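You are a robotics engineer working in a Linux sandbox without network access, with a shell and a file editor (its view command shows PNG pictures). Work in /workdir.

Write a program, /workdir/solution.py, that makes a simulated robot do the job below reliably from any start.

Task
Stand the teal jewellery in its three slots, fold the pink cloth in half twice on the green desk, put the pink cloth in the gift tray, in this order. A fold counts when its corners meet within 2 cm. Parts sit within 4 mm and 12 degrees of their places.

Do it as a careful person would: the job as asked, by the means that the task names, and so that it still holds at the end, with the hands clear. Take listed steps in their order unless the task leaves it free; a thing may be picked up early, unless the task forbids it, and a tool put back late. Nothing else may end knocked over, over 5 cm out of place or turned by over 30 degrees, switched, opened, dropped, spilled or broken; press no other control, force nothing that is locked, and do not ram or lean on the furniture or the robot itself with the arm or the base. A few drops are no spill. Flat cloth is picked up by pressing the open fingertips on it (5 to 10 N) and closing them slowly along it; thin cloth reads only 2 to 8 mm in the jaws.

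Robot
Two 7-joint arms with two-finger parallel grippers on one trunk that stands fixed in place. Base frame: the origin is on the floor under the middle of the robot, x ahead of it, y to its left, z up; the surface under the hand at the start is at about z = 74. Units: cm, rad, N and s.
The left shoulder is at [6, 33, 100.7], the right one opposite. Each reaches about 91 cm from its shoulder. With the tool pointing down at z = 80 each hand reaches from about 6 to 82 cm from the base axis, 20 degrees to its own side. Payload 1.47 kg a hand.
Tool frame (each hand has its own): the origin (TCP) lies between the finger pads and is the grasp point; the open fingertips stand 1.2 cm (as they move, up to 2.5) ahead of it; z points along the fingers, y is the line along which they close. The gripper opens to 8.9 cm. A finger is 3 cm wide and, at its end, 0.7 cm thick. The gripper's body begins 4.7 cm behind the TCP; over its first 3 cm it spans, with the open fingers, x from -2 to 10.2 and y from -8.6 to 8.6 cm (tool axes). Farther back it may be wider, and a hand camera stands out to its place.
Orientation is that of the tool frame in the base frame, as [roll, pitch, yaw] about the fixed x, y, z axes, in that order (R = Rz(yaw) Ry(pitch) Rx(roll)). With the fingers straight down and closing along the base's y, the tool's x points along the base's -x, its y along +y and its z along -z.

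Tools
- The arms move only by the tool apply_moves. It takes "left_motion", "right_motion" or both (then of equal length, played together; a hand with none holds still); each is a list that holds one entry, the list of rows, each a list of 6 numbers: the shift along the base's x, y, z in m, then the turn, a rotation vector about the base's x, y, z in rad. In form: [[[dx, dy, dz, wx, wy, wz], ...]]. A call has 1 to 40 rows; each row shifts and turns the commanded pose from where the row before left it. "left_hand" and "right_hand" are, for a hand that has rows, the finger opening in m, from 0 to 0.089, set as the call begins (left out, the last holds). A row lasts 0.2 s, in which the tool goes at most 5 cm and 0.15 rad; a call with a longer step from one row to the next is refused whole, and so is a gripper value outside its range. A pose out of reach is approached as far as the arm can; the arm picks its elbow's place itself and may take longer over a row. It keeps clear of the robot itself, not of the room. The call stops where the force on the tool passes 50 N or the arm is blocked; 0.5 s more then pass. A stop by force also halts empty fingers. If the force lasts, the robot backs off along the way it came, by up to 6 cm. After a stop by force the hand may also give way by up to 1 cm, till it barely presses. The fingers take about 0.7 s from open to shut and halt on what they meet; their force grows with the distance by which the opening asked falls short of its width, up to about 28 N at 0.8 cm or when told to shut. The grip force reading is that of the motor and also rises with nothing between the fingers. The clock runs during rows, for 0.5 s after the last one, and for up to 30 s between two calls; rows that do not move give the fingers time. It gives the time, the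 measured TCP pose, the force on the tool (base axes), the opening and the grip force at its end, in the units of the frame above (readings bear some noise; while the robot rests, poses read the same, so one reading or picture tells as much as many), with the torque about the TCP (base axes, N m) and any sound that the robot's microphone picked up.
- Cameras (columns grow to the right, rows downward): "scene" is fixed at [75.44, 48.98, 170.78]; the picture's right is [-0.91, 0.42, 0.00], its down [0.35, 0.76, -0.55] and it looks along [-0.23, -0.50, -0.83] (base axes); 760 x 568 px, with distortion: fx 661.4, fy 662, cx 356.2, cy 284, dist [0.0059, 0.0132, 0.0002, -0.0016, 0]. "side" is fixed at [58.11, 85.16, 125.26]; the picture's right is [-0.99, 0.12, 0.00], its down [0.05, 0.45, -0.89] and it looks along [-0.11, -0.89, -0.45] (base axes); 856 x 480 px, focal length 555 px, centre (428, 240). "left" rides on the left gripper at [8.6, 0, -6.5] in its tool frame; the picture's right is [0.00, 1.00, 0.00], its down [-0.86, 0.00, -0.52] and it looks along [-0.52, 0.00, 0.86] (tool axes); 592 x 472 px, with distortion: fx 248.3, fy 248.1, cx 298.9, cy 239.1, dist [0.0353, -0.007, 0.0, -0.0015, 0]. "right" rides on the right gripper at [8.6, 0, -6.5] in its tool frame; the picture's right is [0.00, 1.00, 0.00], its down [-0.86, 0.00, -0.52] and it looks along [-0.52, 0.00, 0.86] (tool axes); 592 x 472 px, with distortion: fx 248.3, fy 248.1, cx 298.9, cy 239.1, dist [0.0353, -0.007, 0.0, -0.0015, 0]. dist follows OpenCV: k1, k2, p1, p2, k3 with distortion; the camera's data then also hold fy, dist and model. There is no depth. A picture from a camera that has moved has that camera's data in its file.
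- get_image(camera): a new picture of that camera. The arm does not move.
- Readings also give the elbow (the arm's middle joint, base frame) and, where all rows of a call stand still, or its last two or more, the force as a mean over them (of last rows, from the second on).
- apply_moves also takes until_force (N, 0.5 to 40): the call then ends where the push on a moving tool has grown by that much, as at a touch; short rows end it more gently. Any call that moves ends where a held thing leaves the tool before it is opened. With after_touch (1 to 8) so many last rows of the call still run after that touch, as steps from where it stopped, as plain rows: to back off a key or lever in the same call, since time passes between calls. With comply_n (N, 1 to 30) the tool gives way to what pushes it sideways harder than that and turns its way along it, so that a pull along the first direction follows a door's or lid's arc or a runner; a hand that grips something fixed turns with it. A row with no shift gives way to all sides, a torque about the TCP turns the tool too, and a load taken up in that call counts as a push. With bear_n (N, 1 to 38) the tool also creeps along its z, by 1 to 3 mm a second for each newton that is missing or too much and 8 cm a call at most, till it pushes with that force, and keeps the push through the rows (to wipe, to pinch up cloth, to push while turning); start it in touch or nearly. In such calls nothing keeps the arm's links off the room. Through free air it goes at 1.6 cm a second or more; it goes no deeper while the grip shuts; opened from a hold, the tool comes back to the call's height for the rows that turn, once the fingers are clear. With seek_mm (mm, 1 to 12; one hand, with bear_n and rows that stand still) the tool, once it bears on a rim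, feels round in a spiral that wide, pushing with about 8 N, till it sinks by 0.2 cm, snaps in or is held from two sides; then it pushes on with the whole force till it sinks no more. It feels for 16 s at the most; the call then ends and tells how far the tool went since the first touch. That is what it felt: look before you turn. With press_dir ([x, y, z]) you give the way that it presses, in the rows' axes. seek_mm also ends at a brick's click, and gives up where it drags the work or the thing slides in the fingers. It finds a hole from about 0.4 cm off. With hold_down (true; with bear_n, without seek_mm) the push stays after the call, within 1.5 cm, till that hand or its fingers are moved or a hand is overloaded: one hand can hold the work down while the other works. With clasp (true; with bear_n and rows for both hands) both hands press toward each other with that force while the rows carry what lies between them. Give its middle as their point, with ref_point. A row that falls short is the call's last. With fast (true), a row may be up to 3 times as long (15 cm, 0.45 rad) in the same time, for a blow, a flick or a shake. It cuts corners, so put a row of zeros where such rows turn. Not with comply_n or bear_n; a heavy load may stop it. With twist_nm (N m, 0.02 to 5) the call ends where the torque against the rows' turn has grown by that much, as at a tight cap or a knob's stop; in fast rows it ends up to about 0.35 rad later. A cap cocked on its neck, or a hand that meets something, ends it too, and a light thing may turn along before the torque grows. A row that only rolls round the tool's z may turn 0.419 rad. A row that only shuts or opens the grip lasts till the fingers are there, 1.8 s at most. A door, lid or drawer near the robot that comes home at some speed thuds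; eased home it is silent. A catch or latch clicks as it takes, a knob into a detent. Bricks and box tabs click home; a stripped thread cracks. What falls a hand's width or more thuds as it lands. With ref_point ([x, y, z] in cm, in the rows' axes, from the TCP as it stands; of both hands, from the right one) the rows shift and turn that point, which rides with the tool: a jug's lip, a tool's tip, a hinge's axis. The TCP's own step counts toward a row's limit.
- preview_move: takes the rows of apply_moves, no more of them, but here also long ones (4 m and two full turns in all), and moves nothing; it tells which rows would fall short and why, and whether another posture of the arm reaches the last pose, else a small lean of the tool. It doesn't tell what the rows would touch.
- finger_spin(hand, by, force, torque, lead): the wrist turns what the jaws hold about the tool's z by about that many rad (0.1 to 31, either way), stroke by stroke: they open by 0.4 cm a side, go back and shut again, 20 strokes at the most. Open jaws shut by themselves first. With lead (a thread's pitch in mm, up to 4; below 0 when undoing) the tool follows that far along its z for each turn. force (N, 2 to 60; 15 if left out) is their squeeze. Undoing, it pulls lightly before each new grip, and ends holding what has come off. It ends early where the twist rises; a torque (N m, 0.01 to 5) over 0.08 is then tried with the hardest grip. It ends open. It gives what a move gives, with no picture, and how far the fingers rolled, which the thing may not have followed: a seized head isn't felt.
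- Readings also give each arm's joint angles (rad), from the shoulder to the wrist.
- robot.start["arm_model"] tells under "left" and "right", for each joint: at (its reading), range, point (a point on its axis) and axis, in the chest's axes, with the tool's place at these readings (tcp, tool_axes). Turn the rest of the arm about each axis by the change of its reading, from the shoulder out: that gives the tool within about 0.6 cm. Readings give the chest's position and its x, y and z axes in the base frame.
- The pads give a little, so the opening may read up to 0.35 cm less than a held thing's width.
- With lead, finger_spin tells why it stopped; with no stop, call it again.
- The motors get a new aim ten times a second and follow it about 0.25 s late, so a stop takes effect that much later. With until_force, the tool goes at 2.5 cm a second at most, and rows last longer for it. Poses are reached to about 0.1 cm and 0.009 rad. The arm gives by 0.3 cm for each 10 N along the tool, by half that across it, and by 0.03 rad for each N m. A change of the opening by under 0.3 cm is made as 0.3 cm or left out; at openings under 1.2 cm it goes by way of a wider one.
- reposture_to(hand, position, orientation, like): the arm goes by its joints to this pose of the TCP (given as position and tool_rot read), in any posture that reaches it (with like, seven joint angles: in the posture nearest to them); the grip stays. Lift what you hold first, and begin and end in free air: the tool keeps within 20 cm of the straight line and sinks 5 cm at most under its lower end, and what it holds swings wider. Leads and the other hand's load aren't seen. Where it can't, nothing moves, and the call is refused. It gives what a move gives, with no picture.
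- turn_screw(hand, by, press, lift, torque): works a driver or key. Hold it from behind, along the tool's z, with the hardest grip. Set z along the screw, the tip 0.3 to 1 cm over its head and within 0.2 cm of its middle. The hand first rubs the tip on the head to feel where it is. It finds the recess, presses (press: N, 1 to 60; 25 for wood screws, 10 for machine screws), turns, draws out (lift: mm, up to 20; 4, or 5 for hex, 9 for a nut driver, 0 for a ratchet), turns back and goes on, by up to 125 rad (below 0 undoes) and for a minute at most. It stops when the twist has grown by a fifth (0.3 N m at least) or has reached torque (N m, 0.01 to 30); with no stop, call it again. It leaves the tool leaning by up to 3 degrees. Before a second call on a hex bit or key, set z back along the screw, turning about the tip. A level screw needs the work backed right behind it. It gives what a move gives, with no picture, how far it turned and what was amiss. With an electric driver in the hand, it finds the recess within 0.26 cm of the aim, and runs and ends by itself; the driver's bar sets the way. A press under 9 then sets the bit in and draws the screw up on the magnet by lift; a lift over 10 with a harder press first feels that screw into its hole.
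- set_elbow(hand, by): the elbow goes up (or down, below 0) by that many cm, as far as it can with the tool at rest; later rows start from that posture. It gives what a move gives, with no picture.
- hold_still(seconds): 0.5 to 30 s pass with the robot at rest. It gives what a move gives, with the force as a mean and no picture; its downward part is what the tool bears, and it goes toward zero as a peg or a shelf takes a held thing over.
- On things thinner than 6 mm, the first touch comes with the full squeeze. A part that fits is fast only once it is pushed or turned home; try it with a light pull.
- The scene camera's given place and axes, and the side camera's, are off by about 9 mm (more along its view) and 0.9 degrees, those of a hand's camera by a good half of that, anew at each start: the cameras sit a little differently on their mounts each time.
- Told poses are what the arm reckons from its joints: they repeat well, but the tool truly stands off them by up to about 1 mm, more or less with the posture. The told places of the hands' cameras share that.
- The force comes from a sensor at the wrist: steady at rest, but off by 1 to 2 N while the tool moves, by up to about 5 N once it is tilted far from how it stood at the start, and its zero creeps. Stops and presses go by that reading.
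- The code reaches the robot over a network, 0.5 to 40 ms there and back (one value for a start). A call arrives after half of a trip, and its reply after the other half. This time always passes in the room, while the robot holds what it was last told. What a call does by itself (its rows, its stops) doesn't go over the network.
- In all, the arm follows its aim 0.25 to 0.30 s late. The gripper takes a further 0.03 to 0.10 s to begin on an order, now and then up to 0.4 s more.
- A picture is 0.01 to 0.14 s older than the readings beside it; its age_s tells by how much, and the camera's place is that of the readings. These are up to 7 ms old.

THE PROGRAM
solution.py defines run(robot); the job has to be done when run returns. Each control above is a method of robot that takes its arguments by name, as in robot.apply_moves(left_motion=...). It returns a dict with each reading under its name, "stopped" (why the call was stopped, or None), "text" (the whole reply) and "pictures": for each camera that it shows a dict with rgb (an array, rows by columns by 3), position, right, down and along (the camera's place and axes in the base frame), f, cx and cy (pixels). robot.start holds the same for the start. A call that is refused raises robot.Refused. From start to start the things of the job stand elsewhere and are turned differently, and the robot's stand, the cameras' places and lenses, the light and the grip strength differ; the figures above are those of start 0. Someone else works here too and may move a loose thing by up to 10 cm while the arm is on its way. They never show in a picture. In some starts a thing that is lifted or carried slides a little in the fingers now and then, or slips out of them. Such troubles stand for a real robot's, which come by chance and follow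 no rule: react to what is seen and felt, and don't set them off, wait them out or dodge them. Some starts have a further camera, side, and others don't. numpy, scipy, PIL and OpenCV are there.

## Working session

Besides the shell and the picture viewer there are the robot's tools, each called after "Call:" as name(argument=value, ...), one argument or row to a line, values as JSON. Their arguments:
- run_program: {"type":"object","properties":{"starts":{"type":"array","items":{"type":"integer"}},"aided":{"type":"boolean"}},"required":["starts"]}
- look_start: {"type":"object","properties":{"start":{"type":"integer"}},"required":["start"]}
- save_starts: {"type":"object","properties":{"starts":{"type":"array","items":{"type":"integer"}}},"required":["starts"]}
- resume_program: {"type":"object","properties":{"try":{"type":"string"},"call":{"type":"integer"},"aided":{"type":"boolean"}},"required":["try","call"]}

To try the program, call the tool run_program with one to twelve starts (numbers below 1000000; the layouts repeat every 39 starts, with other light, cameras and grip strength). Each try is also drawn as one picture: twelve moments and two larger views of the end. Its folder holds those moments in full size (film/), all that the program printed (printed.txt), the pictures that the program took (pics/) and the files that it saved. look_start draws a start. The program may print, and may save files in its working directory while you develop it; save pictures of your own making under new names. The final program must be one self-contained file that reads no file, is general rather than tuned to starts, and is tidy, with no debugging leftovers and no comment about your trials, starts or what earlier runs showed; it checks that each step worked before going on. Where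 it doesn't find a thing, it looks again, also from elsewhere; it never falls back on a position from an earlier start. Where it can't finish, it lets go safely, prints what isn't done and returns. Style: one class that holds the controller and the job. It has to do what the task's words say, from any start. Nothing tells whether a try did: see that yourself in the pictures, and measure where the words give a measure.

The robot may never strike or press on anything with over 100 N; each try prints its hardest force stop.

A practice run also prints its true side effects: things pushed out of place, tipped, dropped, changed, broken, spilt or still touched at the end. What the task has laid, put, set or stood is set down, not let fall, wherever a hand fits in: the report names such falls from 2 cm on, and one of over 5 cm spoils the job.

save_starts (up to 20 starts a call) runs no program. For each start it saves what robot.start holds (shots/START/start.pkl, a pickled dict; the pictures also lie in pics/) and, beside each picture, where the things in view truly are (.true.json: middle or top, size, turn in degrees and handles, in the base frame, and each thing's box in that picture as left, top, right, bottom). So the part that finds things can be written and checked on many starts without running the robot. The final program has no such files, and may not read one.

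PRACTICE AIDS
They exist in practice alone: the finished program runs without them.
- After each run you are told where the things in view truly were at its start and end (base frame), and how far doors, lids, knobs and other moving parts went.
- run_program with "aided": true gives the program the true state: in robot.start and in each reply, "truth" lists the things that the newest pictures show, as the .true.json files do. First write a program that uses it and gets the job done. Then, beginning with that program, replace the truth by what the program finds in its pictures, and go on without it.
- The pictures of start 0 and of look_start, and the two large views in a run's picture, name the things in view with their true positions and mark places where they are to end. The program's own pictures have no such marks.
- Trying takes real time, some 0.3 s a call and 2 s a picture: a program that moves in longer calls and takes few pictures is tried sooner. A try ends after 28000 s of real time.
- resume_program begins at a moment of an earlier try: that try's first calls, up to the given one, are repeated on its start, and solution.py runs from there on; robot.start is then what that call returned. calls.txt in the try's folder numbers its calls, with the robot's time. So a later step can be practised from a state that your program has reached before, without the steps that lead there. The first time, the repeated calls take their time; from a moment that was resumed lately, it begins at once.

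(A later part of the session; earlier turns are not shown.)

Call:
run_program(
  starts=[1,3,9,11,14,18,22,24,25,28,35,38],
  aided=true,
)

```text
start 1: the program ran to its end; ended at 42 s after 22 calls; force stops 0; side effects: none; picture: runs/022_start1/film.png
truly, at the start (base frame, cm): blue gift tray middle [66.0, -23.7, 75.4], turned -151.0 degrees; teal resin bangle middle [55.3, 16.2, 78.2], turned 66.0 degrees; teal resin ring middle [52.3, 9.4, 76.5], turned 66.0 degrees; teal resin pendant middle [50.1, 4.6, 76.7], turned 66.0 degrees; pink cloth middle [68.4, 13.4, 75.8], its own corners [[69.6, 4.0, 74.1], [63.6, 10.7, 74.1], [71.7, 24.5, 74.1], [71.1, 21.0, 76.0]], 18% lying open; green desk top [64.9, -11.2, 74.0], turned -90.0 degrees; gift tray top [64.2, -20.5, 74.4], turned -151.0 degrees; jewellery rest middle [53.2, 11.4, 75.0], turned -114.0 degrees
truly, at the end (base frame, cm): blue gift tray middle [66.0, -23.7, 75.4], turned -151.0 degrees; teal resin bangle middle [55.3, 16.2, 78.2], turned 66.0 degrees; teal resin ring middle [52.3, 9.4, 76.5], turned 66.0 degrees; teal resin pendant middle [50.1, 4.6, 76.7], turned 66.0 degrees; pink cloth middle [68.4, 13.4, 75.8], its own corners [[69.6, 4.0, 74.1], [63.6, 10.7, 74.1], [71.7, 24.5, 74.1], [71.1, 21.0, 76.0]], 18% lying open; green desk top [64.9, -11.2, 74.0], turned -90.0 degrees; gift tray top [64.2, -20.5, 74.4], turned -151.0 degrees; jewellery rest middle [53.2, 11.4, 75.0], turned -114.0 degrees
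left [ 36.  22. 103.] [ 0.43 -0.83  0.01  2.64 -0.16  1.03  0.5 ] 4.4
   pic 1 left [[69.6, 4.0, 74.1], [63.6, 10.7, 74.1], [71.7, 24.5, 74.1], [71.1, 21.0, 76.0]] 0.18
right [ 36. -22. 103.] [ 0.43 -0.83  0.02  2.64 -0.16  1.02  0.5 ] 8.5
   pic 2 right [[69.6, 4.0, 74.1], [63.6, 10.7, 74.1], [71.7, 24.5, 74.1], [71.1, 21.0, 76.0]] 0.18
   pic 3 right [[69.6, 4.0, 74.1], [63.6, 10.7, 74.1], [71.7, 24.5, 74.1], [71.1, 21.0, 76.0]] 0.18
_tray [ 66.  -23.7  99.4] 0 [ 65.98 -23.76  99.56] [ 0.3   0.48 -0.21  1.32  0.1   1.35 -0.06] None
   pic 4 right [[69.6, 4.0, 74.1], [63.6, 10.7, 74.1], [71.7, 24.5, 74.1], [71.1, 21.0, 76.0]] 0.18
_tray [ 70.99 -32.71  93.4 ] 0 [ 71.06 -32.7   93.3 ] [-0.01  0.68  0.01  1.18 -0.01  1.28 -1.57] None
   pic 5 right [[69.6, 4.0, 74.1], [63.6, 10.7, 74.1], [71.7, 24.5, 74.1], [71.1, 21.0, 76.0]] 0.18
_tray [ 70.99 -32.71  84.4 ] 0 [ 70.9  -32.67  84.44] [ 0.2   0.76 -0.28  1.33  0.22  1.09 -0.12] None
   pic 6 right [[69.6, 4.0, 74.1], [63.6, 10.7, 74.1], [71.7, 24.5, 74.1], [71.1, 21.0, 76.0]] 0.18
_tray [ 70.99 -32.71  89.4 ] 0 [ 70.99 -32.67  89.34] [ 0.36  0.77 -0.56  1.25  0.4   1.23  1.37] None
   pic 7 right [[69.6, 4.0, 74.1], [63.6, 10.7, 74.1], [71.7, 24.5, 74.1], [71.1, 21.0, 76.0]] 0.18
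_rest [53.2 11.4 91. ] 0 [53.29 11.33 90.94] [ 0.85  0.68 -0.14  1.25  0.09  1.21  0.3 ] None
   pic 8 left [[69.6, 4.0, 74.1], [63.6, 10.7, 74.1], [71.7, 24.5, 74.1], [71.1, 21.0, 76.0]] 0.18
_rest [53.2 11.4 99. ] 0 [53.28 11.52 99.07] [ 0.65  0.16 -0.24  1.78  0.04  1.21 -0.02] None
   pic 9 left [[69.6, 4.0, 74.1], [63.6, 10.7, 74.1], [71.7, 24.5, 74.1], [71.1, 21.0, 76.0]] 0.18
_rest [53.2 11.4 89. ] 0 [53.08 11.26 89.05] [ 0.74  0.26 -0.33  1.96  0.1   0.94  1.5 ] None
   pic 10 left [[69.6, 4.0, 74.1], [63.6, 10.7, 74.1], [71.7, 24.5, 74.1], [71.1, 21.0, 76.0]] 0.18
_rest [53.2 11.4 93. ] 0 [53.31 11.54 92.95] [ 0.5   0.2  -0.08  1.9   0.02  1.04 -1.24] None
real 65.92513513565063

start 3: the program ran to its end; ended at 39 s after 22 calls; force stops 0; side effects: none; picture: runs/022_start3/film.png
truly, at the start (base frame, cm): blue gift tray middle [50.3, -32.3, 75.4], turned -14.0 degrees; teal resin bangle middle [37.0, 15.5, 78.2], turned 96.0 degrees; teal resin ring middle [37.7, 8.1, 76.5], turned 96.0 degrees; teal resin pendant middle [38.2, 2.8, 76.7], turned 96.0 degrees; pink cloth middle [61.0, 11.0, 75.7], its own corners [[67.9, 5.0, 74.1], [58.1, 7.6, 74.1], [59.4, 23.1, 75.2], [66.7, 21.3, 74.1]], 27% lying open; green desk top [54.9, -11.2, 74.0], turned -90.0 degrees; gift tray top [49.5, -35.9, 74.4], turned -14.0 degrees; jewellery rest middle [37.5, 10.3, 75.0], turned -84.0 degrees
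truly, at the end (base frame, cm): blue gift tray middle [50.3, -32.3, 75.4], turned -14.0 degrees; teal resin bangle middle [37.0, 15.5, 78.2], turned 96.0 degrees; teal resin ring middle [37.7, 8.1, 76.5], turned 96.0 degrees; teal resin pendant middle [38.2, 2.8, 76.7], turned 96.0 degrees; pink cloth middle [61.0, 11.0, 75.7], its own corners [[67.9, 5.0, 74.1], [58.1, 7.6, 74.1], [59.4, 23.1, 75.2], [66.7, 21.3, 74.1]], 27% lying open; green desk top [54.9, -11.2, 74.0], turned -90.0 degrees; gift tray top [49.5, -35.9, 74.4], turned -14.0 degrees; jewellery rest middle [37.5, 10.3, 75.0], turned -84.0 degrees
left [ 36.  22. 103.] [ 0.43 -0.83  0.01  2.64 -0.16  1.02  0.5 ] 4.4
   pic 1 left [[67.9, 5.0, 74.1], [58.1, 7.6, 74.1], [59.4, 23.1, 75.2], [66.7, 21.3, 74.1]] 0.27
right [ 36. -22. 103.] [ 0.43 -0.83  0.01  2.64 -0.16  1.02  0.5 ] 8.5
   pic 2 right [[67.9, 5.0, 74.1], [58.1, 7.6, 74.1], [59.4, 23.1, 75.2], [66.7, 21.3, 74.1]] 0.27
   pic 3 right [[67.9, 5.0, 74.1], [58.1, 7.6, 74.1], [59.4, 23.1, 75.2], [66.7, 21.3, 74.1]] 0.27
_tray [ 50.3 -32.3  99.4] 0 [ 50.37 -32.29  99.36] [ 0.37 -0.11 -0.34  2.08 -0.04  1.17  0.03] None
   pic 4 right [[67.9, 5.0, 74.1], [58.1, 7.6, 74.1], [59.4, 23.1, 75.2], [66.7, 21.3, 74.1]] 0.27
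_tray [ 52.79 -22.31  93.4 ] 0 [ 52.71 -22.32  93.32] [ 0.46  0.07 -0.24  2.06  0.02  1.01 -1.58] None
   pic 5 right [[67.9, 5.0, 74.1], [58.1, 7.6, 74.1], [59.4, 23.1, 75.2], [66.7, 21.3, 74.1]] 0.27
_tray [ 52.79 -22.31  84.4 ] 0 [ 52.81 -22.28  84.32] [ 0.6   0.22 -0.38  2.17  0.12  0.77 -0.08] None
   pic 6 right [[67.9, 5.0, 74.1], [58.1, 7.6, 74.1], [59.4, 23.1, 75.2], [66.7, 21.3, 74.1]] 0.27
_tray [ 52.79 -22.31  89.4 ] 0 [ 52.75 -22.29  89.41] [ 0.72  0.13 -0.51  2.12  0.08  0.9   1.51] None
   pic 7 right [[67.9, 5.0, 74.1], [58.1, 7.6, 74.1], [59.4, 23.1, 75.2], [66.7, 21.3, 74.1]] 0.27
_rest [37.5 10.3 91. ] 0 [37.47 10.21 91.09] [ 1.04  0.27 -0.11  1.87  0.03  1.    0.33] None
   pic 8 left [[67.9, 5.0, 74.1], [58.1, 7.6, 74.1], [59.4, 23.1, 75.2], [66.7, 21.3, 74.1]] 0.27
_rest [37.5 10.3 99. ] 0 [37.47 10.23 99.  ] [ 0.7  -0.28 -0.07  2.26 -0.02  1.17  0.03] None
   pic 9 left [[67.9, 5.0, 74.1], [58.1, 7.6, 74.1], [59.4, 23.1, 75.2], [66.7, 21.3, 74.1]] 0.27
_rest [37.5 10.3 89. ] 0 [37.53 10.42 89.06] [ 0.51 -0.17  0.12  2.46  0.02  0.85  1.55] None
   pic 10 left [[67.9, 5.0, 74.1], [58.1, 7.6, 74.1], [59.4, 23.1, 75.2], [66.7, 21.3, 74.1]] 0.27
_rest [37.5 10.3 93. ] 0 [37.49 10.21 92.95] [ 0.81 -0.23 -0.17  2.4  -0.05  0.97 -1.18] None
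real 69.89588665962219

start 9: the program ran to its end; ended at 43 s after 22 calls; force stops 0; side effects: none; picture: runs/022_start9/film.png
truly, at the start (base frame, cm): blue gift tray middle [73.8, -28.4, 75.4], turned 50.0 degrees; teal resin bangle middle [55.8, 21.9, 78.2], turned 89.0 degrees; teal resin ring middle [55.7, 14.5, 76.5], turned 89.0 degrees; teal resin pendant middle [55.7, 9.2, 76.7], turned 89.0 degrees; pink cloth middle [76.6, 14.3, 75.8], its own corners [[83.7, 7.4, 74.1], [74.1, 12.8, 74.2], [75.2, 26.1, 74.1], [84.8, 22.6, 74.1]], 24% lying open; green desk top [74.9, -1.2, 74.0], turned -90.0 degrees; gift tray top [76.6, -30.8, 74.4], turned 50.0 degrees; jewellery rest middle [55.8, 16.7, 75.0], turned -91.0 degrees
truly, at the end (base frame, cm): blue gift tray middle [73.8, -28.4, 75.4], turned 50.0 degrees; teal resin bangle middle [55.8, 21.9, 78.2], turned 89.0 degrees; teal resin ring middle [55.7, 14.5, 76.5], turned 89.0 degrees; teal resin pendant middle [55.7, 9.2, 76.7], turned 89.0 degrees; pink cloth middle [76.6, 14.3, 75.8], its own corners [[83.7, 7.4, 74.1], [74.1, 12.8, 74.2], [75.2, 26.1, 74.1], [84.8, 22.6, 74.1]], 24% lying open; green desk top [74.9, -1.2, 74.0], turned -90.0 degrees; gift tray top [76.6, -30.8, 74.4], turned 50.0 degrees; jewellery rest middle [55.8, 16.7, 75.0], turned -91.0 degrees
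left [ 36.  22. 103.] [ 0.41 -0.84  0.02  2.64 -0.15  1.02  0.49] 4.2
   pic 1 left [[83.7, 7.4, 74.1], [74.1, 12.8, 74.2], [75.2, 26.1, 74.1], [84.8, 22.6, 74.1]] 0.24
right [ 36. -22. 103.] [ 0.43 -0.83  0.01  2.63 -0.16  1.03  0.51] 8.4
   pic 2 right [[83.7, 7.4, 74.1], [74.1, 12.8, 74.2], [75.2, 26.1, 74.1], [84.8, 22.6, 74.1]] 0.24
   pic 3 right [[83.7, 7.4, 74.1], [74.1, 12.8, 74.2], [75.2, 26.1, 74.1], [84.8, 22.6, 74.1]] 0.24
_tray [ 71.71 -28.54  99.31] 5 [ 71.62 -28.58  99.21] [ 0.22  0.62 -0.24  1.15  0.15  1.31 -0.07] None
   pic 4 right [[83.7, 7.4, 74.1], [74.1, 12.8, 74.2], [75.2, 26.1, 74.1], [84.8, 22.6, 74.1]] 0.24
_tray [ 65.91 -21.78  93.4 ] 0 [ 65.94 -21.77  93.53] [ 0.16  0.5   0.04  1.46 -0.01  1.18 -1.57] None
   pic 5 right [[83.7, 7.4, 74.1], [74.1, 12.8, 74.2], [75.2, 26.1, 74.1], [84.8, 22.6, 74.1]] 0.24
_tray [ 65.91 -21.78  84.4 ] 0 [ 65.96 -21.74  84.43] [ 0.35  0.61 -0.2   1.57  0.14  0.98 -0.08] None
   pic 6 right [[83.7, 7.4, 74.1], [74.1, 12.8, 74.2], [75.2, 26.1, 74.1], [84.8, 22.6, 74.1]] 0.24
_tray [ 65.91 -21.78  89.4 ] 0 [ 65.93 -21.69  89.3 ] [ 0.58  0.6  -0.52  1.51  0.31  1.12  1.38] None
   pic 7 right [[83.7, 7.4, 74.1], [74.1, 12.8, 74.2], [75.2, 26.1, 74.1], [84.8, 22.6, 74.1]] 0.24
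_rest [54.81 15.71 90.94] 5 [54.88 15.68 91.  ] [ 0.84  0.78 -0.1   1.1   0.07  1.18  0.31] None
   pic 8 left [[83.7, 7.4, 74.1], [74.1, 12.8, 74.2], [75.2, 26.1, 74.1], [84.8, 22.6, 74.1]] 0.24
_rest [55.8 16.7 99. ] 0 [55.77 16.75 99.05] [ 0.58  0.17 -0.29  1.77  0.06  1.21 -0.04] None
   pic 9 left [[83.7, 7.4, 74.1], [74.1, 12.8, 74.2], [75.2, 26.1, 74.1], [84.8, 22.6, 74.1]] 0.24
_rest [55.8 16.7 89. ] 0 [55.82 16.61 89.05] [ 0.74  0.29 -0.46  1.93  0.16  0.95  1.46] None
   pic 10 left [[83.7, 7.4, 74.1], [74.1, 12.8, 74.2], [75.2, 26.1, 74.1], [84.8, 22.6, 74.1]] 0.24
_rest [55.8 16.7 93. ] 0 [55.79 16.61 92.93] [ 0.42  0.22 -0.11  1.88  0.03  1.05 -1.25] None
real 68.93906021118164

start 11: the program ran to its end; ended at 41 s after 22 calls; force stops 1, the hardest at 50 N; side effects: none; picture: runs/022_start11/film.png
truly, at the start (base frame, cm): blue gift tray middle [52.9, -24.8, 75.4], turned -137.0 degrees; teal resin bangle middle [43.0, 14.8, 78.2], turned 88.0 degrees; teal resin ring middle [42.8, 7.4, 76.5], turned 88.0 degrees; teal resin pendant middle [42.6, 2.1, 76.7], turned 88.0 degrees; pink cloth middle [56.4, 11.7, 76.0], its own corners [[62.9, 4.3, 74.1], [53.4, 9.0, 74.2], [58.7, 21.4, 74.1], [53.5, 20.6, 76.4]], 18% lying open; green desk top [49.9, -6.2, 74.0], turned -90.0 degrees; gift tray top [50.4, -22.0, 74.4], turned -137.0 degrees; jewellery rest middle [42.8, 9.5, 75.0], turned -92.0 degrees
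truly, at the end (base frame, cm): blue gift tray middle [52.9, -24.8, 75.4], turned -137.0 degrees; teal resin bangle middle [43.0, 14.8, 78.2], turned 88.0 degrees; teal resin ring middle [42.8, 7.4, 76.5], turned 88.0 degrees; teal resin pendant middle [42.6, 2.1, 76.7], turned 88.0 degrees; pink cloth middle [56.4, 11.7, 76.0], its own corners [[62.9, 4.3, 74.1], [53.4, 9.0, 74.2], [58.7, 21.4, 74.1], [53.5, 20.6, 76.4]], 18% lying open; green desk top [49.9, -6.2, 74.0], turned -90.0 degrees; gift tray top [50.4, -22.0, 74.4], turned -137.0 degrees; jewellery rest middle [42.8, 9.5, 75.0], turned -92.0 degrees
left [ 36.  22. 103.] [ 0.43 -0.83  0.01  2.64 -0.16  1.02  0.51] 4.1
   pic 1 left [[62.9, 4.3, 74.1], [53.4, 9.0, 74.2], [58.7, 21.4, 74.1], [53.5, 20.6, 76.4]] 0.18
right [ 36. -22. 103.] [ 0.43 -0.84  0.01  2.64 -0.16  1.02  0.5 ] 8.3
   pic 2 right [[62.9, 4.3, 74.1], [53.4, 9.0, 74.2], [58.7, 21.4, 74.1], [53.5, 20.6, 76.4]] 0.18
   pic 3 right [[62.9, 4.3, 74.1], [53.4, 9.0, 74.2], [58.7, 21.4, 74.1], [53.5, 20.6, 76.4]] 0.18
_tray [ 52.9 -24.8  99.4] 0 [ 52.87 -24.87  99.39] [ 0.42  0.01 -0.25  1.95  0.    1.19  0.  ] None
   pic 4 right [[62.9, 4.3, 74.1], [53.4, 9.0, 74.2], [58.7, 21.4, 74.1], [53.5, 20.6, 76.4]] 0.18
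_tray [ 59.92 -32.33  93.4 ] 0 [ 59.88 -32.29  93.48] [ 0.21  0.26 -0.22  1.81  0.07  1.08 -1.62] None
   pic 5 right [[62.9, 4.3, 74.1], [53.4, 9.0, 74.2], [58.7, 21.4, 74.1], [53.5, 20.6, 76.4]] 0.18
_tray [ 59.92 -32.33  84.4 ] 0 [ 59.39 -31.29  86.11] [ 0.42  0.29 -0.4   2.06  0.14  0.71 -0.39] stopped in row 13 (right hand): the force on the tool passed its limit at 50 N (the readings are from after the stop); the commanded pose is now the measured one
   pic 6 right [[62.9, 4.3, 74.1], [53.4, 9.0, 74.2], [58.7, 21.4, 74.1], [53.5, 20.6, 76.4]] 0.18
_tray [ 59.92 -32.33  89.4 ] 0 [ 59.82 -32.47  89.42] [ 0.62  0.37 -0.69  1.88  0.3   0.99  1.37] None
   pic 7 right [[62.9, 4.3, 74.1], [53.4, 9.0, 74.2], [58.7, 21.4, 74.1], [53.5, 20.6, 76.4]] 0.18
_rest [42.8  9.5 91. ] 0 [42.91  9.46 91.  ] [ 1.01  0.36 -0.18  1.75  0.07  1.04  0.29] None
   pic 8 left [[62.9, 4.3, 74.1], [53.4, 9.0, 74.2], [58.7, 21.4, 74.1], [53.5, 20.6, 76.4]] 0.18
_rest [42.8  9.5 99. ] 0 [42.82  9.43 98.99] [ 0.7  -0.12 -0.13  2.11 -0.02  1.16  0.02] None
   pic 9 left [[62.9, 4.3, 74.1], [53.4, 9.0, 74.2], [58.7, 21.4, 74.1], [53.5, 20.6, 76.4]] 0.18
_rest [42.8  9.5 89. ] 0 [42.78  9.66 88.99] [ 0.62 -0.01 -0.05  2.29 -0.01  0.86  1.57] None
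   pic 10 left [[62.9, 4.3, 74.1], [53.4, 9.0, 74.2], [58.7, 21.4, 74.1], [53.5, 20.6, 76.4]] 0.18
_rest [42.8  9.5 93. ] 0 [42.76  9.4  92.96] [ 0.63 -0.07 -0.06  2.23 -0.01  0.98 -1.22] None
real 75.89394903182983

start 14: the program ran to its end; ended at 41 s after 22 calls; force stops 1, the hardest at 50 N; side effects: none; picture: runs/022_start14/film.png
truly, at the start (base frame, cm): blue gift tray middle [68.5, -22.3, 75.4], turned -48.0 degrees; teal resin bangle middle [50.2, 25.1, 78.2], turned 104.0 degrees; teal resin ring middle [52.0, 17.9, 76.5], turned 104.0 degrees; teal resin pendant middle [53.3, 12.7, 76.7], turned 104.0 degrees; pink cloth middle [72.5, 18.4, 75.8], its own corners [[72.8, 7.4, 74.1], [67.4, 18.2, 74.1], [80.2, 28.4, 74.1], [73.5, 26.5, 76.2]], 23% lying open; green desk top [64.9, -11.2, 74.0], turned -90.0 degrees; gift tray top [65.7, -24.8, 74.4], turned -48.0 degrees; jewellery rest middle [51.5, 20.0, 75.0], turned -76.0 degrees; door lever middle [92.2, 51.2, 102.1], turned to -0.0 degrees (shut 0.0, open 40.0)
truly, at the end (base frame, cm): blue gift tray middle [68.5, -22.3, 75.4], turned -48.0 degrees; teal resin bangle middle [50.2, 25.1, 78.2], turned 104.0 degrees; teal resin ring middle [52.0, 17.9, 76.5], turned 104.0 degrees; teal resin pendant middle [53.3, 12.7, 76.7], turned 104.0 degrees; pink cloth middle [72.5, 18.4, 75.8], its own corners [[72.8, 7.4, 74.1], [67.4, 18.2, 74.1], [80.2, 28.4, 74.1], [73.5, 26.5, 76.2]], 23% lying open; green desk top [64.9, -11.2, 74.0], turned -90.0 degrees; gift tray top [65.7, -24.8, 74.4], turned -48.0 degrees; jewellery rest middle [51.5, 20.0, 75.0], turned -76.0 degrees
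truly, parts that move: door lever turns from 0 (shut) to 40 (open) degrees: -0 at the start, -0 to -0 on the way, -0 at the end
left [ 36.  22. 103.] [ 0.44 -0.83  0.    2.64 -0.17  1.02  0.51] 4.3
   pic 1 left [[72.8, 7.4, 74.1], [67.4, 18.2, 74.1], [80.2, 28.4, 74.1], [73.5, 26.5, 76.2]] 0.23
right [ 36. -22. 103.] [ 0.43 -0.83  0.01  2.63 -0.16  1.03  0.5 ] 8.4
   pic 2 right [[72.8, 7.4, 74.1], [67.4, 18.2, 74.1], [80.2, 28.4, 74.1], [73.5, 26.5, 76.2]] 0.23
   pic 3 right [[72.8, 7.4, 74.1], [67.4, 18.2, 74.1], [80.2, 28.4, 74.1], [73.5, 26.5, 76.2]] 0.23
_tray [ 68.5 -22.3  99.4] 0 [ 68.43 -22.38  99.22] [ 0.29  0.6  -0.19  1.15  0.11  1.41 -0.05] None
   pic 4 right [[72.8, 7.4, 74.1], [67.4, 18.2, 74.1], [80.2, 28.4, 74.1], [73.5, 26.5, 76.2]] 0.23
_tray [ 73.12 -16.17  93.13] 10 [ 73.15 -16.19  93.11] [ 0.17  0.69  0.12  1.22 -0.08  1.07 -1.53] None
   pic 5 right [[72.8, 7.4, 74.1], [67.4, 18.2, 74.1], [80.2, 28.4, 74.1], [73.5, 26.5, 76.2]] 0.23
_tray [ 75.39 -15.6   84.37] 5 [ 74.91 -13.54  85.34] [ 0.39  0.88 -0.19  1.13  0.14  0.98 -0.09] None
   pic 6 right [[72.8, 7.4, 74.1], [67.4, 18.2, 74.1], [80.2, 28.4, 74.1], [73.5, 26.5, 76.2]] 0.23
_tray [ 74.97 -15.7   89.35] 5 [ 75.12 -13.19  87.29] [ 0.45  0.86 -0.28  1.13  0.23  0.99  0.51] stopped in row 8 (right hand): the force on the tool passed its limit at 50 N (the readings are from after the stop); the commanded pose is now the measured one
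   pic 7 right [[72.8, 7.4, 74.1], [67.4, 18.2, 74.1], [80.2, 28.4, 74.1], [73.5, 26.5, 76.2]] 0.23
_rest [50.59 18.94 90.94] 5 [50.45 18.77 90.84] [ 0.88  0.77 -0.04  1.11  0.04  1.2   0.33] None
   pic 8 left [[72.8, 7.4, 74.1], [67.4, 18.2, 74.1], [80.2, 28.4, 74.1], [73.5, 26.5, 76.2]] 0.23
_rest [51.5 20.  99. ] 0 [51.43 20.06 99.07] [ 0.59 -0.01 -0.3   1.98 -0.01  1.17  0.  ] None
   pic 9 left [[72.8, 7.4, 74.1], [67.4, 18.2, 74.1], [80.2, 28.4, 74.1], [73.5, 26.5, 76.2]] 0.23
_rest [51.5 20.  89. ] 0 [51.64 20.14 88.99] [ 0.58  0.11 -0.31  2.15  0.04  0.88  1.54] None
   pic 10 left [[72.8, 7.4, 74.1], [67.4, 18.2, 74.1], [80.2, 28.4, 74.1], [73.5, 26.5, 76.2]] 0.23
_rest [51.5 20.  93. ] 0 [51.41 19.79 92.92] [ 0.44  0.05 -0.16  2.1   0.01  0.99 -1.22] None
real 74.8792679309845

start 18: the program ran to its end; ended at 41 s after 22 calls; force stops 0; side effects: none; picture: runs/022_start18/film.png
truly, at the start (base frame, cm): blue gift tray middle [63.5, -18.6, 75.4], turned -112.0 degrees; teal resin bangle middle [50.3, 20.6, 78.2], turned 83.0 degrees; teal resin ring middle [49.4, 13.2, 76.5], turned 83.0 degrees; teal resin pendant middle [48.7, 8.0, 76.7], turned 83.0 degrees; pink cloth middle [69.9, 17.9, 75.6], its own corners [[77.4, 7.6, 74.1], [66.5, 13.7, 74.1], [73.4, 28.1, 74.1], [65.1, 25.0, 76.4]], 26% lying open; green desk top [64.9, -6.2, 74.0], turned -90.0 degrees; gift tray top [60.1, -17.2, 74.4], turned -112.0 degrees; jewellery rest middle [49.6, 15.4, 75.0], turned -97.0 degrees
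truly, at the end (base frame, cm): blue gift tray middle [63.5, -18.6, 75.4], turned -112.0 degrees; teal resin bangle middle [50.3, 20.6, 78.2], turned 83.0 degrees; teal resin ring middle [49.4, 13.2, 76.5], turned 83.0 degrees; teal resin pendant middle [48.7, 8.0, 76.7], turned 83.0 degrees; pink cloth middle [69.9, 17.9, 75.6], its own corners [[77.4, 7.6, 74.1], [66.5, 13.7, 74.1], [73.4, 28.1, 74.1], [65.1, 25.0, 76.4]], 26% lying open; green desk top [64.9, -6.2, 74.0], turned -90.0 degrees; gift tray top [60.1, -17.2, 74.4], turned -112.0 degrees; jewellery rest middle [49.6, 15.4, 75.0], turned -97.0 degrees
left [ 36.  22. 103.] [ 0.43 -0.83  0.01  2.63 -0.16  1.03  0.51] 4.6
   pic 1 left [[77.4, 7.6, 74.1], [66.5, 13.7, 74.1], [73.4, 28.1, 74.1], [65.1, 25.0, 76.4]] 0.26
right [ 36. -22. 103.] [ 0.43 -0.83  0.01  2.64 -0.16  1.02  0.5 ] 8.8
   pic 2 right [[77.4, 7.6, 74.1], [66.5, 13.7, 74.1], [73.4, 28.1, 74.1], [65.1, 25.0, 76.4]] 0.26
   pic 3 right [[77.4, 7.6, 74.1], [66.5, 13.7, 74.1], [73.4, 28.1, 74.1], [65.1, 25.0, 76.4]] 0.26
_tray [ 63.5 -18.6  99.4] 0 [ 63.43 -18.58  99.27] [ 0.37  0.42 -0.16  1.42  0.06  1.31 -0.04] None
   pic 4 right [[77.4, 7.6, 74.1], [66.5, 13.7, 74.1], [73.4, 28.1, 74.1], [65.1, 25.0, 76.4]] 0.26
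_tray [ 73.05 -22.46  93.4 ] 0 [ 73.12 -22.43  93.47] [ 0.12  0.84  0.08  0.9  -0.06  1.4  -1.54] None
   pic 5 right [[77.4, 7.6, 74.1], [66.5, 13.7, 74.1], [73.4, 28.1, 74.1], [65.1, 25.0, 76.4]] 0.26
_tray [ 73.05 -22.46  84.4 ] 0 [ 72.95 -22.47  84.47] [ 0.28  0.87 -0.21  1.12  0.17  1.16 -0.08] None
   pic 6 right [[77.4, 7.6, 74.1], [66.5, 13.7, 74.1], [73.4, 28.1, 74.1], [65.1, 25.0, 76.4]] 0.26
_tray [ 73.05 -22.46  89.4 ] 0 [ 73.08 -22.44  89.33] [ 0.4   0.88 -0.46  1.02  0.36  1.31  1.42] None
   pic 7 right [[77.4, 7.6, 74.1], [66.5, 13.7, 74.1], [73.4, 28.1, 74.1], [65.1, 25.0, 76.4]] 0.26
_rest [49.6 15.4 91. ] 0 [49.52 15.31 90.93] [ 0.88  0.69 -0.06  1.22  0.04  1.23  0.32] None
   pic 8 left [[77.4, 7.6, 74.1], [66.5, 13.7, 74.1], [73.4, 28.1, 74.1], [65.1, 25.0, 76.4]] 0.26
_rest [49.6 15.4 99. ] 0 [49.66 15.46 99.08] [ 0.61 -0.02 -0.23  1.99  0.    1.16  0.  ] None
   pic 9 left [[77.4, 7.6, 74.1], [66.5, 13.7, 74.1], [73.4, 28.1, 74.1], [65.1, 25.0, 76.4]] 0.26
_rest [49.6 15.4 89. ] 0 [49.64 15.45 88.84] [ 0.61  0.1  -0.23  2.16  0.03  0.89  1.55] None
   pic 10 left [[77.4, 7.6, 74.1], [66.5, 13.7, 74.1], [73.4, 28.1, 74.1], [65.1, 25.0, 76.4]] 0.26
_rest [49.6 15.4 93. ] 0 [49.64 15.47 93.1 ] [ 0.47  0.04 -0.09  2.1   0.01  1.   -1.24] None
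real 75.97069048881531

start 22: the program ran to its end; ended at 42 s after 22 calls; force stops 0; side effects: none; picture: runs/022_start22/film.png
truly, at the start (base frame, cm): blue gift tray middle [72.6, -28.4, 75.4], turned 76.0 degrees; teal resin bangle middle [63.0, 14.6, 78.2], turned 104.0 degrees; teal resin ring middle [64.8, 7.4, 76.5], turned 104.0 degrees; teal resin pendant middle [66.0, 2.2, 76.7], turned 104.0 degrees; pink cloth middle [81.5, 13.7, 75.7], its own corners [[83.1, 3.3, 74.1], [76.5, 11.1, 74.1], [87.8, 23.8, 74.1], [83.0, 22.5, 77.2]], 22% lying open; green desk top [74.9, -11.2, 74.0], turned -90.0 degrees; gift tray top [76.2, -29.3, 74.4], turned 76.0 degrees; jewellery rest middle [64.2, 9.5, 75.0], turned -76.0 degrees
truly, at the end (base frame, cm): blue gift tray middle [72.6, -28.4, 75.4], turned 76.0 degrees; teal resin bangle middle [63.0, 14.6, 78.2], turned 104.0 degrees; teal resin ring middle [64.8, 7.4, 76.5], turned 104.0 degrees; teal resin pendant middle [66.0, 2.2, 76.7], turned 104.0 degrees; pink cloth middle [81.5, 13.7, 75.7], its own corners [[83.1, 3.3, 74.1], [76.5, 11.1, 74.1], [87.8, 23.8, 74.1], [83.0, 22.5, 77.2]], 22% lying open; green desk top [74.9, -11.2, 74.0], turned -90.0 degrees; gift tray top [76.2, -29.3, 74.4], turned 76.0 degrees; jewellery rest middle [64.2, 9.5, 75.0], turned -76.0 degrees
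left [ 36.  22. 103.] [ 0.43 -0.83  0.01  2.64 -0.17  1.02  0.5 ] 4.1
   pic 1 left [[83.1, 3.3, 74.1], [76.5, 11.1, 74.1], [87.8, 23.8, 74.1], [83.0, 22.5, 77.2]] 0.22
right [ 36. -22. 103.] [ 0.43 -0.83  0.01  2.64 -0.16  1.02  0.5 ] 8.2
   pic 2 right [[83.1, 3.3, 74.1], [76.5, 11.1, 74.1], [87.8, 23.8, 74.1], [83.0, 22.5, 77.2]] 0.22
   pic 3 right [[83.1, 3.3, 74.1], [76.5, 11.1, 74.1], [87.8, 23.8, 74.1], [83.0, 22.5, 77.2]] 0.22
_tray [ 70.51 -28.54  99.31] 5 [ 70.45 -28.54  99.23] [ 0.23  0.56 -0.24  1.23  0.14  1.28 -0.07] None
   pic 4 right [[83.1, 3.3, 74.1], [76.5, 11.1, 74.1], [87.8, 23.8, 74.1], [83.0, 22.5, 77.2]] 0.22
_tray [ 62.61 -25.91  93.4 ] 0 [ 62.57 -25.92  93.47] [ 0.1   0.36  0.03  1.67 -0.01  1.11 -1.57] None
   pic 5 right [[83.1, 3.3, 74.1], [76.5, 11.1, 74.1], [87.8, 23.8, 74.1], [83.0, 22.5, 77.2]] 0.22
_tray [ 62.61 -25.91  84.4 ] 0 [ 62.67 -25.9   84.32] [ 0.32  0.48 -0.23  1.77  0.14  0.9  -0.09] None
   pic 6 right [[83.1, 3.3, 74.1], [76.5, 11.1, 74.1], [87.8, 23.8, 74.1], [83.0, 22.5, 77.2]] 0.22
_tray [ 62.61 -25.91  89.4 ] 0 [ 62.61 -25.88  89.46] [ 0.57  0.45 -0.53  1.72  0.26  1.04  1.4 ] None
   pic 7 right [[83.1, 3.3, 74.1], [76.5, 11.1, 74.1], [87.8, 23.8, 74.1], [83.0, 22.5, 77.2]] 0.22
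_rest [63.07  8.68 90.94] 5 [63.06  8.61 90.9 ] [ 0.67  0.88 -0.08  0.94  0.06  1.24  0.33] None
   pic 8 left [[83.1, 3.3, 74.1], [76.5, 11.1, 74.1], [87.8, 23.8, 74.1], [83.0, 22.5, 77.2]] 0.22
_rest [64.2  9.5 99. ] 0 [64.15  9.62 99.13] [ 0.56  0.57 -0.28  1.2   0.15  1.39 -0.07] None
   pic 9 left [[83.1, 3.3, 74.1], [76.5, 11.1, 74.1], [87.8, 23.8, 74.1], [83.0, 22.5, 77.2]] 0.22
_rest [64.2  9.5 89. ] 0 [64.19  9.49 89.04] [ 0.76  0.67 -0.53  1.41  0.35  1.16  1.37] None
   pic 10 left [[83.1, 3.3, 74.1], [76.5, 11.1, 74.1], [87.8, 23.8, 74.1], [83.0, 22.5, 77.2]] 0.22
_rest [64.2  9.5 93. ] 0 [64.13  9.39 92.89] [ 0.42  0.58 -0.05  1.36  0.03  1.21 -1.24] None
real 73.51963806152344

start 24: the program ran to its end; ended at 41 s after 22 calls; force stops 0; side effects: none; picture: runs/022_start24/film.png
truly, at the start (base frame, cm): blue gift tray middle [60.5, -39.6, 75.4], turned 18.0 degrees; teal resin bangle middle [42.6, 9.2, 78.2], turned 124.0 degrees; teal resin ring middle [46.7, 3.1, 76.5], turned 124.0 degrees; teal resin pendant middle [49.7, -1.3, 76.7], turned 124.0 degrees; pink cloth middle [64.7, 2.7, 75.5], its own corners [[70.2, -6.1, 74.1], [60.1, -1.5, 74.1], [66.4, 15.5, 74.1], [68.8, 13.3, 74.1]], 27% lying open; green desk top [59.9, -16.2, 74.0], turned -90.0 degrees; gift tray top [61.7, -43.1, 74.4], turned 18.0 degrees; jewellery rest middle [45.5, 4.9, 75.0], turned -56.0 degrees
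truly, at the end (base frame, cm): blue gift tray middle [60.5, -39.6, 75.4], turned 18.0 degrees; teal resin bangle middle [42.6, 9.2, 78.2], turned 124.0 degrees; teal resin ring middle [46.7, 3.1, 76.5], turned 124.0 degrees; teal resin pendant middle [49.7, -1.3, 76.7], turned 124.0 degrees; pink cloth middle [64.7, 2.7, 75.5], its own corners [[70.2, -6.1, 74.1], [60.1, -1.5, 74.1], [66.4, 15.5, 74.1], [68.8, 13.3, 74.1]], 27% lying open; green desk top [59.9, -16.2, 74.0], turned -90.0 degrees; gift tray top [61.7, -43.1, 74.4], turned 18.0 degrees; jewellery rest middle [45.5, 4.9, 75.0], turned -56.0 degrees
left [ 36.  22. 103.] [ 0.43 -0.83  0.01  2.64 -0.16  1.02  0.5 ] 4.3
   pic 1 left [[70.2, -6.1, 74.1], [60.1, -1.5, 74.1], [66.4, 15.5, 74.1], [68.8, 13.3, 74.1]] 0.27
right [ 36. -22. 103.] [ 0.43 -0.83  0.01  2.63 -0.16  1.03  0.5 ] 7.7
   pic 2 right [[70.2, -6.1, 74.1], [60.1, -1.5, 74.1], [66.4, 15.5, 74.1], [68.8, 13.3, 74.1]] 0.27
   pic 3 right [[70.2, -6.1, 74.1], [60.1, -1.5, 74.1], [66.4, 15.5, 74.1], [68.8, 13.3, 74.1]] 0.27
_tray [ 60.5 -39.6  99.4] 0 [ 60.49 -39.63  99.53] [ 0.25  0.27 -0.42  1.65  0.12  1.25 -0.08] None
   pic 4 right [[70.2, -6.1, 74.1], [60.1, -1.5, 74.1], [66.4, 15.5, 74.1], [68.8, 13.3, 74.1]] 0.27
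_tray [ 57.32 -29.8   93.4 ] 0 [ 57.32 -29.81  93.28] [ 0.22  0.18 -0.17  1.92  0.03  1.04 -1.59] None
   pic 5 right [[70.2, -6.1, 74.1], [60.1, -1.5, 74.1], [66.4, 15.5, 74.1], [68.8, 13.3, 74.1]] 0.27
_tray [ 57.32 -29.8   84.4 ] 0 [ 57.3  -29.87  84.4 ] [ 0.39  0.32 -0.35  2.04  0.16  0.81 -0.11] None
   pic 6 right [[70.2, -6.1, 74.1], [60.1, -1.5, 74.1], [66.4, 15.5, 74.1], [68.8, 13.3, 74.1]] 0.27
_tray [ 57.32 -29.8   89.4 ] 0 [ 57.26 -29.69  89.37] [ 0.59  0.26 -0.56  1.97  0.17  0.95  1.45] None
   pic 7 right [[70.2, -6.1, 74.1], [60.1, -1.5, 74.1], [66.4, 15.5, 74.1], [68.8, 13.3, 74.1]] 0.27
_rest [45.5  4.9 91. ] 0 [45.61  4.94 91.04] [ 0.9   0.32 -0.14  1.81  0.05  1.03  0.32] None
   pic 8 left [[70.2, -6.1, 74.1], [60.1, -1.5, 74.1], [66.4, 15.5, 74.1], [68.8, 13.3, 74.1]] 0.27
_rest [45.5  4.9 99. ] 0 [45.47  4.84 98.98] [ 0.71  0.04 -0.09  1.93  0.    1.18  0.  ] None
   pic 9 left [[70.2, -6.1, 74.1], [60.1, -1.5, 74.1], [66.4, 15.5, 74.1], [68.8, 13.3, 74.1]] 0.27
_rest [45.5  4.9 89. ] 0 [45.61  4.92 88.95] [ 0.73  0.14 -0.12  2.1   0.02  0.9   1.55] None
   pic 10 left [[70.2, -6.1, 74.1], [60.1, -1.5, 74.1], [66.4, 15.5, 74.1], [68.8, 13.3, 74.1]] 0.27
_rest [45.5  4.9 93. ] 0 [45.48  4.93 93.02] [ 0.56  0.08  0.06  2.05  0.    1.   -1.22] None
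real 64.71329498291016

start 25: the program ran to its end; ended at 42 s after 22 calls; force stops 0; side effects: none; picture: runs/022_start25/film.png
truly, at the start (base frame, cm): blue gift tray middle [54.5, -44.8, 75.4], turned 107.0 degrees; teal resin bangle middle [39.7, 1.6, 78.2], turned 110.0 degrees; teal resin ring middle [42.3, -5.3, 76.5], turned 110.0 degrees; teal resin pendant middle [44.1, -10.3, 76.7], turned 110.0 degrees; pink cloth middle [59.4, -0.1, 75.5], its own corners [[66.0, -10.8, 74.1], [55.6, -5.3, 74.1], [56.6, 12.2, 74.1], [59.9, 9.9, 74.3]], 30% lying open; green desk top [54.9, -21.2, 74.0], turned -90.0 degrees; gift tray top [58.1, -43.7, 74.4], turned 107.0 degrees; jewellery rest middle [41.5, -3.3, 75.0], turned -70.0 degrees
truly, at the end (base frame, cm): blue gift tray middle [54.5, -44.8, 75.4], turned 107.0 degrees; teal resin bangle middle [39.7, 1.6, 78.2], turned 110.0 degrees; teal resin ring middle [42.3, -5.3, 76.5], turned 110.0 degrees; teal resin pendant middle [44.1, -10.3, 76.7], turned 110.0 degrees; pink cloth middle [59.4, -0.1, 75.5], its own corners [[66.0, -10.8, 74.1], [55.6, -5.3, 74.1], [56.6, 12.2, 74.1], [59.9, 9.9, 74.3]], 30% lying open; green desk top [54.9, -21.2, 74.0], turned -90.0 degrees; gift tray top [58.1, -43.7, 74.4], turned 107.0 degrees; jewellery rest middle [41.5, -3.3, 75.0], turned -70.0 degrees
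left [ 36.  22. 103.] [ 0.43 -0.83  0.01  2.63 -0.16  1.03  0.5 ] 4.2
   pic 1 left [[66.0, -10.8, 74.1], [55.6, -5.3, 74.1], [56.6, 12.2, 74.1], [59.9, 9.9, 74.3]] 0.3
right [ 36. -22. 103.] [ 0.43 -0.83  0.01  2.64 -0.16  1.02  0.5 ] 7.3
   pic 2 right [[66.0, -10.8, 74.1], [55.6, -5.3, 74.1], [56.6, 12.2, 74.1], [59.9, 9.9, 74.3]] 0.3
   pic 3 right [[66.0, -10.8, 74.1], [55.6, -5.3, 74.1], [56.6, 12.2, 74.1], [59.9, 9.9, 74.3]] 0.3
_tray [ 54.5 -44.8  99.4] 0 [ 54.54 -44.76  99.48] [ 0.25  0.09 -0.51  1.86  0.05  1.2  -0.04] None
   pic 4 right [[66.0, -10.8, 74.1], [55.6, -5.3, 74.1], [56.6, 12.2, 74.1], [59.9, 9.9, 74.3]] 0.3
_tray [ 44.65 -47.81  93.4 ] 0 [ 44.62 -47.68  93.37] [ 0.21 -0.17 -0.56  2.3  -0.11  0.99 -1.49] None
   pic 5 right [[66.0, -10.8, 74.1], [55.6, -5.3, 74.1], [56.6, 12.2, 74.1], [59.9, 9.9, 74.3]] 0.3
_tray [ 44.65 -47.81  84.4 ] 0 [ 44.67 -47.86  84.5 ] [ 0.12  0.01 -0.48  2.42  0.01  0.72 -0.01] None
   pic 6 right [[66.0, -10.8, 74.1], [55.6, -5.3, 74.1], [56.6, 12.2, 74.1], [59.9, 9.9, 74.3]] 0.3
_tray [ 44.65 -47.81  89.4 ] 0 [ 44.64 -47.94  89.29] [ 0.06 -0.09 -0.42  2.36 -0.05  0.87  1.6 ] None
   pic 7 right [[66.0, -10.8, 74.1], [55.6, -5.3, 74.1], [56.6, 12.2, 74.1], [59.9, 9.9, 74.3]] 0.3
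_rest [41.5 -3.3 91. ] 0 [41.63 -3.3  90.89] [ 0.72  0.05 -0.02  2.16 -0.01  0.93  0.35] None
   pic 8 left [[66.0, -10.8, 74.1], [55.6, -5.3, 74.1], [56.6, 12.2, 74.1], [59.9, 9.9, 74.3]] 0.3
_rest [41.5 -3.3 99. ] 0 [41.56 -3.23 99.  ] [ 0.78  0.11  0.02  1.84 -0.01  1.19  0.01] None
   pic 9 left [[66.0, -10.8, 74.1], [55.6, -5.3, 74.1], [56.6, 12.2, 74.1], [59.9, 9.9, 74.3]] 0.3
_rest [41.5 -3.3 89. ] 0 [41.54 -3.4  88.94] [ 0.85  0.21 -0.05  2.01  0.01  0.92  1.56] None
   pic 10 left [[66.0, -10.8, 74.1], [55.6, -5.3, 74.1], [56.6, 12.2, 74.1], [59.9, 9.9, 74.3]] 0.3
_rest [41.5 -3.3 93. ] 0 [41.52 -3.4  92.9 ] [ 0.67  0.17  0.13  1.95 -0.03  1.02 -1.2 ] None
real 75.32400107383728

start 28: the program ran to its end; ended at 41 s after 22 calls; force stops 1, the hardest at 50 N; side effects: none; picture: runs/022_start28/film.png
truly, at the start (base frame, cm): blue gift tray middle [60.8, -22.6, 75.4], turned -87.0 degrees; teal resin bangle middle [44.7, 15.6, 78.2], turned 114.0 degrees; teal resin ring middle [47.7, 8.8, 76.5], turned 114.0 degrees; teal resin pendant middle [49.8, 3.9, 76.7], turned 114.0 degrees; pink cloth middle [64.2, 14.6, 75.9], its own corners [[70.9, 2.9, 74.1], [61.6, 11.3, 74.0], [66.2, 25.7, 74.1], [61.0, 23.4, 76.0]], 23% lying open; green desk top [59.9, -16.2, 74.0], turned -90.0 degrees; gift tray top [57.1, -22.8, 74.4], turned -87.0 degrees; jewellery rest middle [46.8, 10.8, 75.0], turned -66.0 degrees
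truly, at the end (base frame, cm): blue gift tray middle [60.8, -22.6, 75.4], turned -87.0 degrees; teal resin bangle middle [44.7, 15.6, 78.2], turned 114.0 degrees; teal resin ring middle [47.7, 8.8, 76.5], turned 114.0 degrees; teal resin pendant middle [49.8, 3.9, 76.7], turned 114.0 degrees; pink cloth middle [64.2, 14.6, 75.9], its own corners [[70.9, 2.9, 74.1], [61.6, 11.3, 74.0], [66.2, 25.7, 74.1], [61.0, 23.4, 76.0]], 23% lying open; green desk top [59.9, -16.2, 74.0], turned -90.0 degrees; gift tray top [57.1, -22.8, 74.4], turned -87.0 degrees; jewellery rest middle [46.8, 10.8, 75.0], turned -66.0 degrees
left [ 36.  22. 103.] [ 0.43 -0.84  0.01  2.64 -0.16  1.03  0.5 ] 4.1
   pic 1 left [[70.9, 2.9, 74.1], [61.6, 11.3, 74.0], [66.2, 25.7, 74.1], [61.0, 23.4, 76.0]] 0.23
right [ 36. -22. 103.] [ 0.44 -0.83  0.01  2.64 -0.17  1.02  0.5 ] 8.3
   pic 2 right [[70.9, 2.9, 74.1], [61.6, 11.3, 74.0], [66.2, 25.7, 74.1], [61.0, 23.4, 76.0]] 0.23
   pic 3 right [[70.9, 2.9, 74.1], [61.6, 11.3, 74.0], [66.2, 25.7, 74.1], [61.0, 23.4, 76.0]] 0.23
_tray [ 60.8 -22.6  99.4] 0 [ 60.73 -22.56  99.49] [ 0.37  0.29 -0.22  1.6   0.07  1.26 -0.04] None
   pic 4 right [[70.9, 2.9, 74.1], [61.6, 11.3, 74.0], [66.2, 25.7, 74.1], [61.0, 23.4, 76.0]] 0.23
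_tray [ 71.09 -22.06  93.4 ] 0 [ 71.08 -22.14  93.45] [ 0.14  0.72  0.04  1.11 -0.03  1.31 -1.56] None
   pic 5 right [[70.9, 2.9, 74.1], [61.6, 11.3, 74.0], [66.2, 25.7, 74.1], [61.0, 23.4, 76.0]] 0.23
_tray [ 71.09 -22.06  84.4 ] 0 [ 71.01 -22.07  92.64] [ 0.16  0.72  0.02  1.13 -0.01  1.29 -1.45] stopped in row 3 (right hand): the force on the tool passed its limit at 50 N (the readings are from after the stop); the commanded pose is now the measured one
   pic 6 right [[70.9, 2.9, 74.1], [61.6, 11.3, 74.0], [66.2, 25.7, 74.1], [61.0, 23.4, 76.0]] 0.23
_tray [ 71.09 -22.06  89.4 ] 0 [ 70.69 -21.05  89.56] [ 0.51  0.76 -0.5   1.25  0.35  1.19  1.38] None
   pic 7 right [[70.9, 2.9, 74.1], [61.6, 11.3, 74.0], [66.2, 25.7, 74.1], [61.0, 23.4, 76.0]] 0.23
_rest [46.8 10.8 91. ] 0 [47.22  9.62 90.79] [ 0.88  0.48 -0.09  1.56  0.01  1.13  0.36] None
   pic 8 left [[70.9, 2.9, 74.1], [61.6, 11.3, 74.0], [66.2, 25.7, 74.1], [61.0, 23.4, 76.0]] 0.23
_rest [46.8 10.8 99. ] 0 [46.79 10.87 99.12] [ 0.64 -0.04 -0.15  2.01 -0.    1.17  0.  ] None
   pic 9 left [[70.9, 2.9, 74.1], [61.6, 11.3, 74.0], [66.2, 25.7, 74.1], [61.0, 23.4, 76.0]] 0.23
_rest [46.8 10.8 89. ] 0 [46.73 10.73 88.84] [ 0.63  0.08 -0.13  2.19  0.01  0.88  1.56] None
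   pic 10 left [[70.9, 2.9, 74.1], [61.6, 11.3, 74.0], [66.2, 25.7, 74.1], [61.0, 23.4, 76.0]] 0.23
_rest [46.8 10.8 93. ] 0 [46.78 10.68 93.1 ] [ 0.53  0.02 -0.02  2.13 -0.01  0.99 -1.22] None
real 67.11451649665833

start 35: the program ran to its end; ended at 44 s after 22 calls; force stops 0; side effects: none; picture: runs/022_start35/film.png
truly, at the start (base frame, cm): blue gift tray middle [71.8, -16.5, 75.4], turned 21.0 degrees; teal resin bangle middle [55.2, 23.2, 78.2], turned 118.0 degrees; teal resin ring middle [58.7, 16.7, 76.5], turned 118.0 degrees; teal resin pendant middle [61.2, 12.0, 76.7], turned 118.0 degrees; pink cloth middle [72.9, 22.4, 75.9], its own corners [[76.3, 13.1, 74.1], [67.9, 20.2, 74.1], [75.6, 34.0, 74.1], [73.7, 31.6, 77.1]], 22% lying open; green desk top [69.9, -6.2, 74.0], turned -90.0 degrees; gift tray top [73.1, -20.0, 74.4], turned 21.0 degrees; jewellery rest middle [57.7, 18.6, 75.0], turned -62.0 degrees
truly, at the end (base frame, cm): blue gift tray middle [71.8, -16.5, 75.4], turned 21.0 degrees; teal resin bangle middle [55.2, 23.2, 78.2], turned 118.0 degrees; teal resin ring middle [58.7, 16.7, 76.5], turned 118.0 degrees; teal resin pendant middle [61.2, 12.0, 76.7], turned 118.0 degrees; pink cloth middle [72.9, 22.4, 75.9], its own corners [[76.3, 13.1, 74.1], [67.9, 20.2, 74.1], [75.6, 34.0, 74.1], [73.7, 31.6, 77.1]], 22% lying open; green desk top [69.9, -6.2, 74.0], turned -90.0 degrees; gift tray top [73.1, -20.0, 74.4], turned 21.0 degrees; jewellery rest middle [57.7, 18.6, 75.0], turned -62.0 degrees
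left [ 36.  22. 103.] [ 0.44 -0.83  0.01  2.64 -0.17  1.03  0.51] 4.6
   pic 1 left [[76.3, 13.1, 74.1], [67.9, 20.2, 74.1], [75.6, 34.0, 74.1], [73.7, 31.6, 77.1]] 0.22
right [ 36. -22. 103.] [ 0.43 -0.84  0.01  2.64 -0.16  1.02  0.5 ] 8.7
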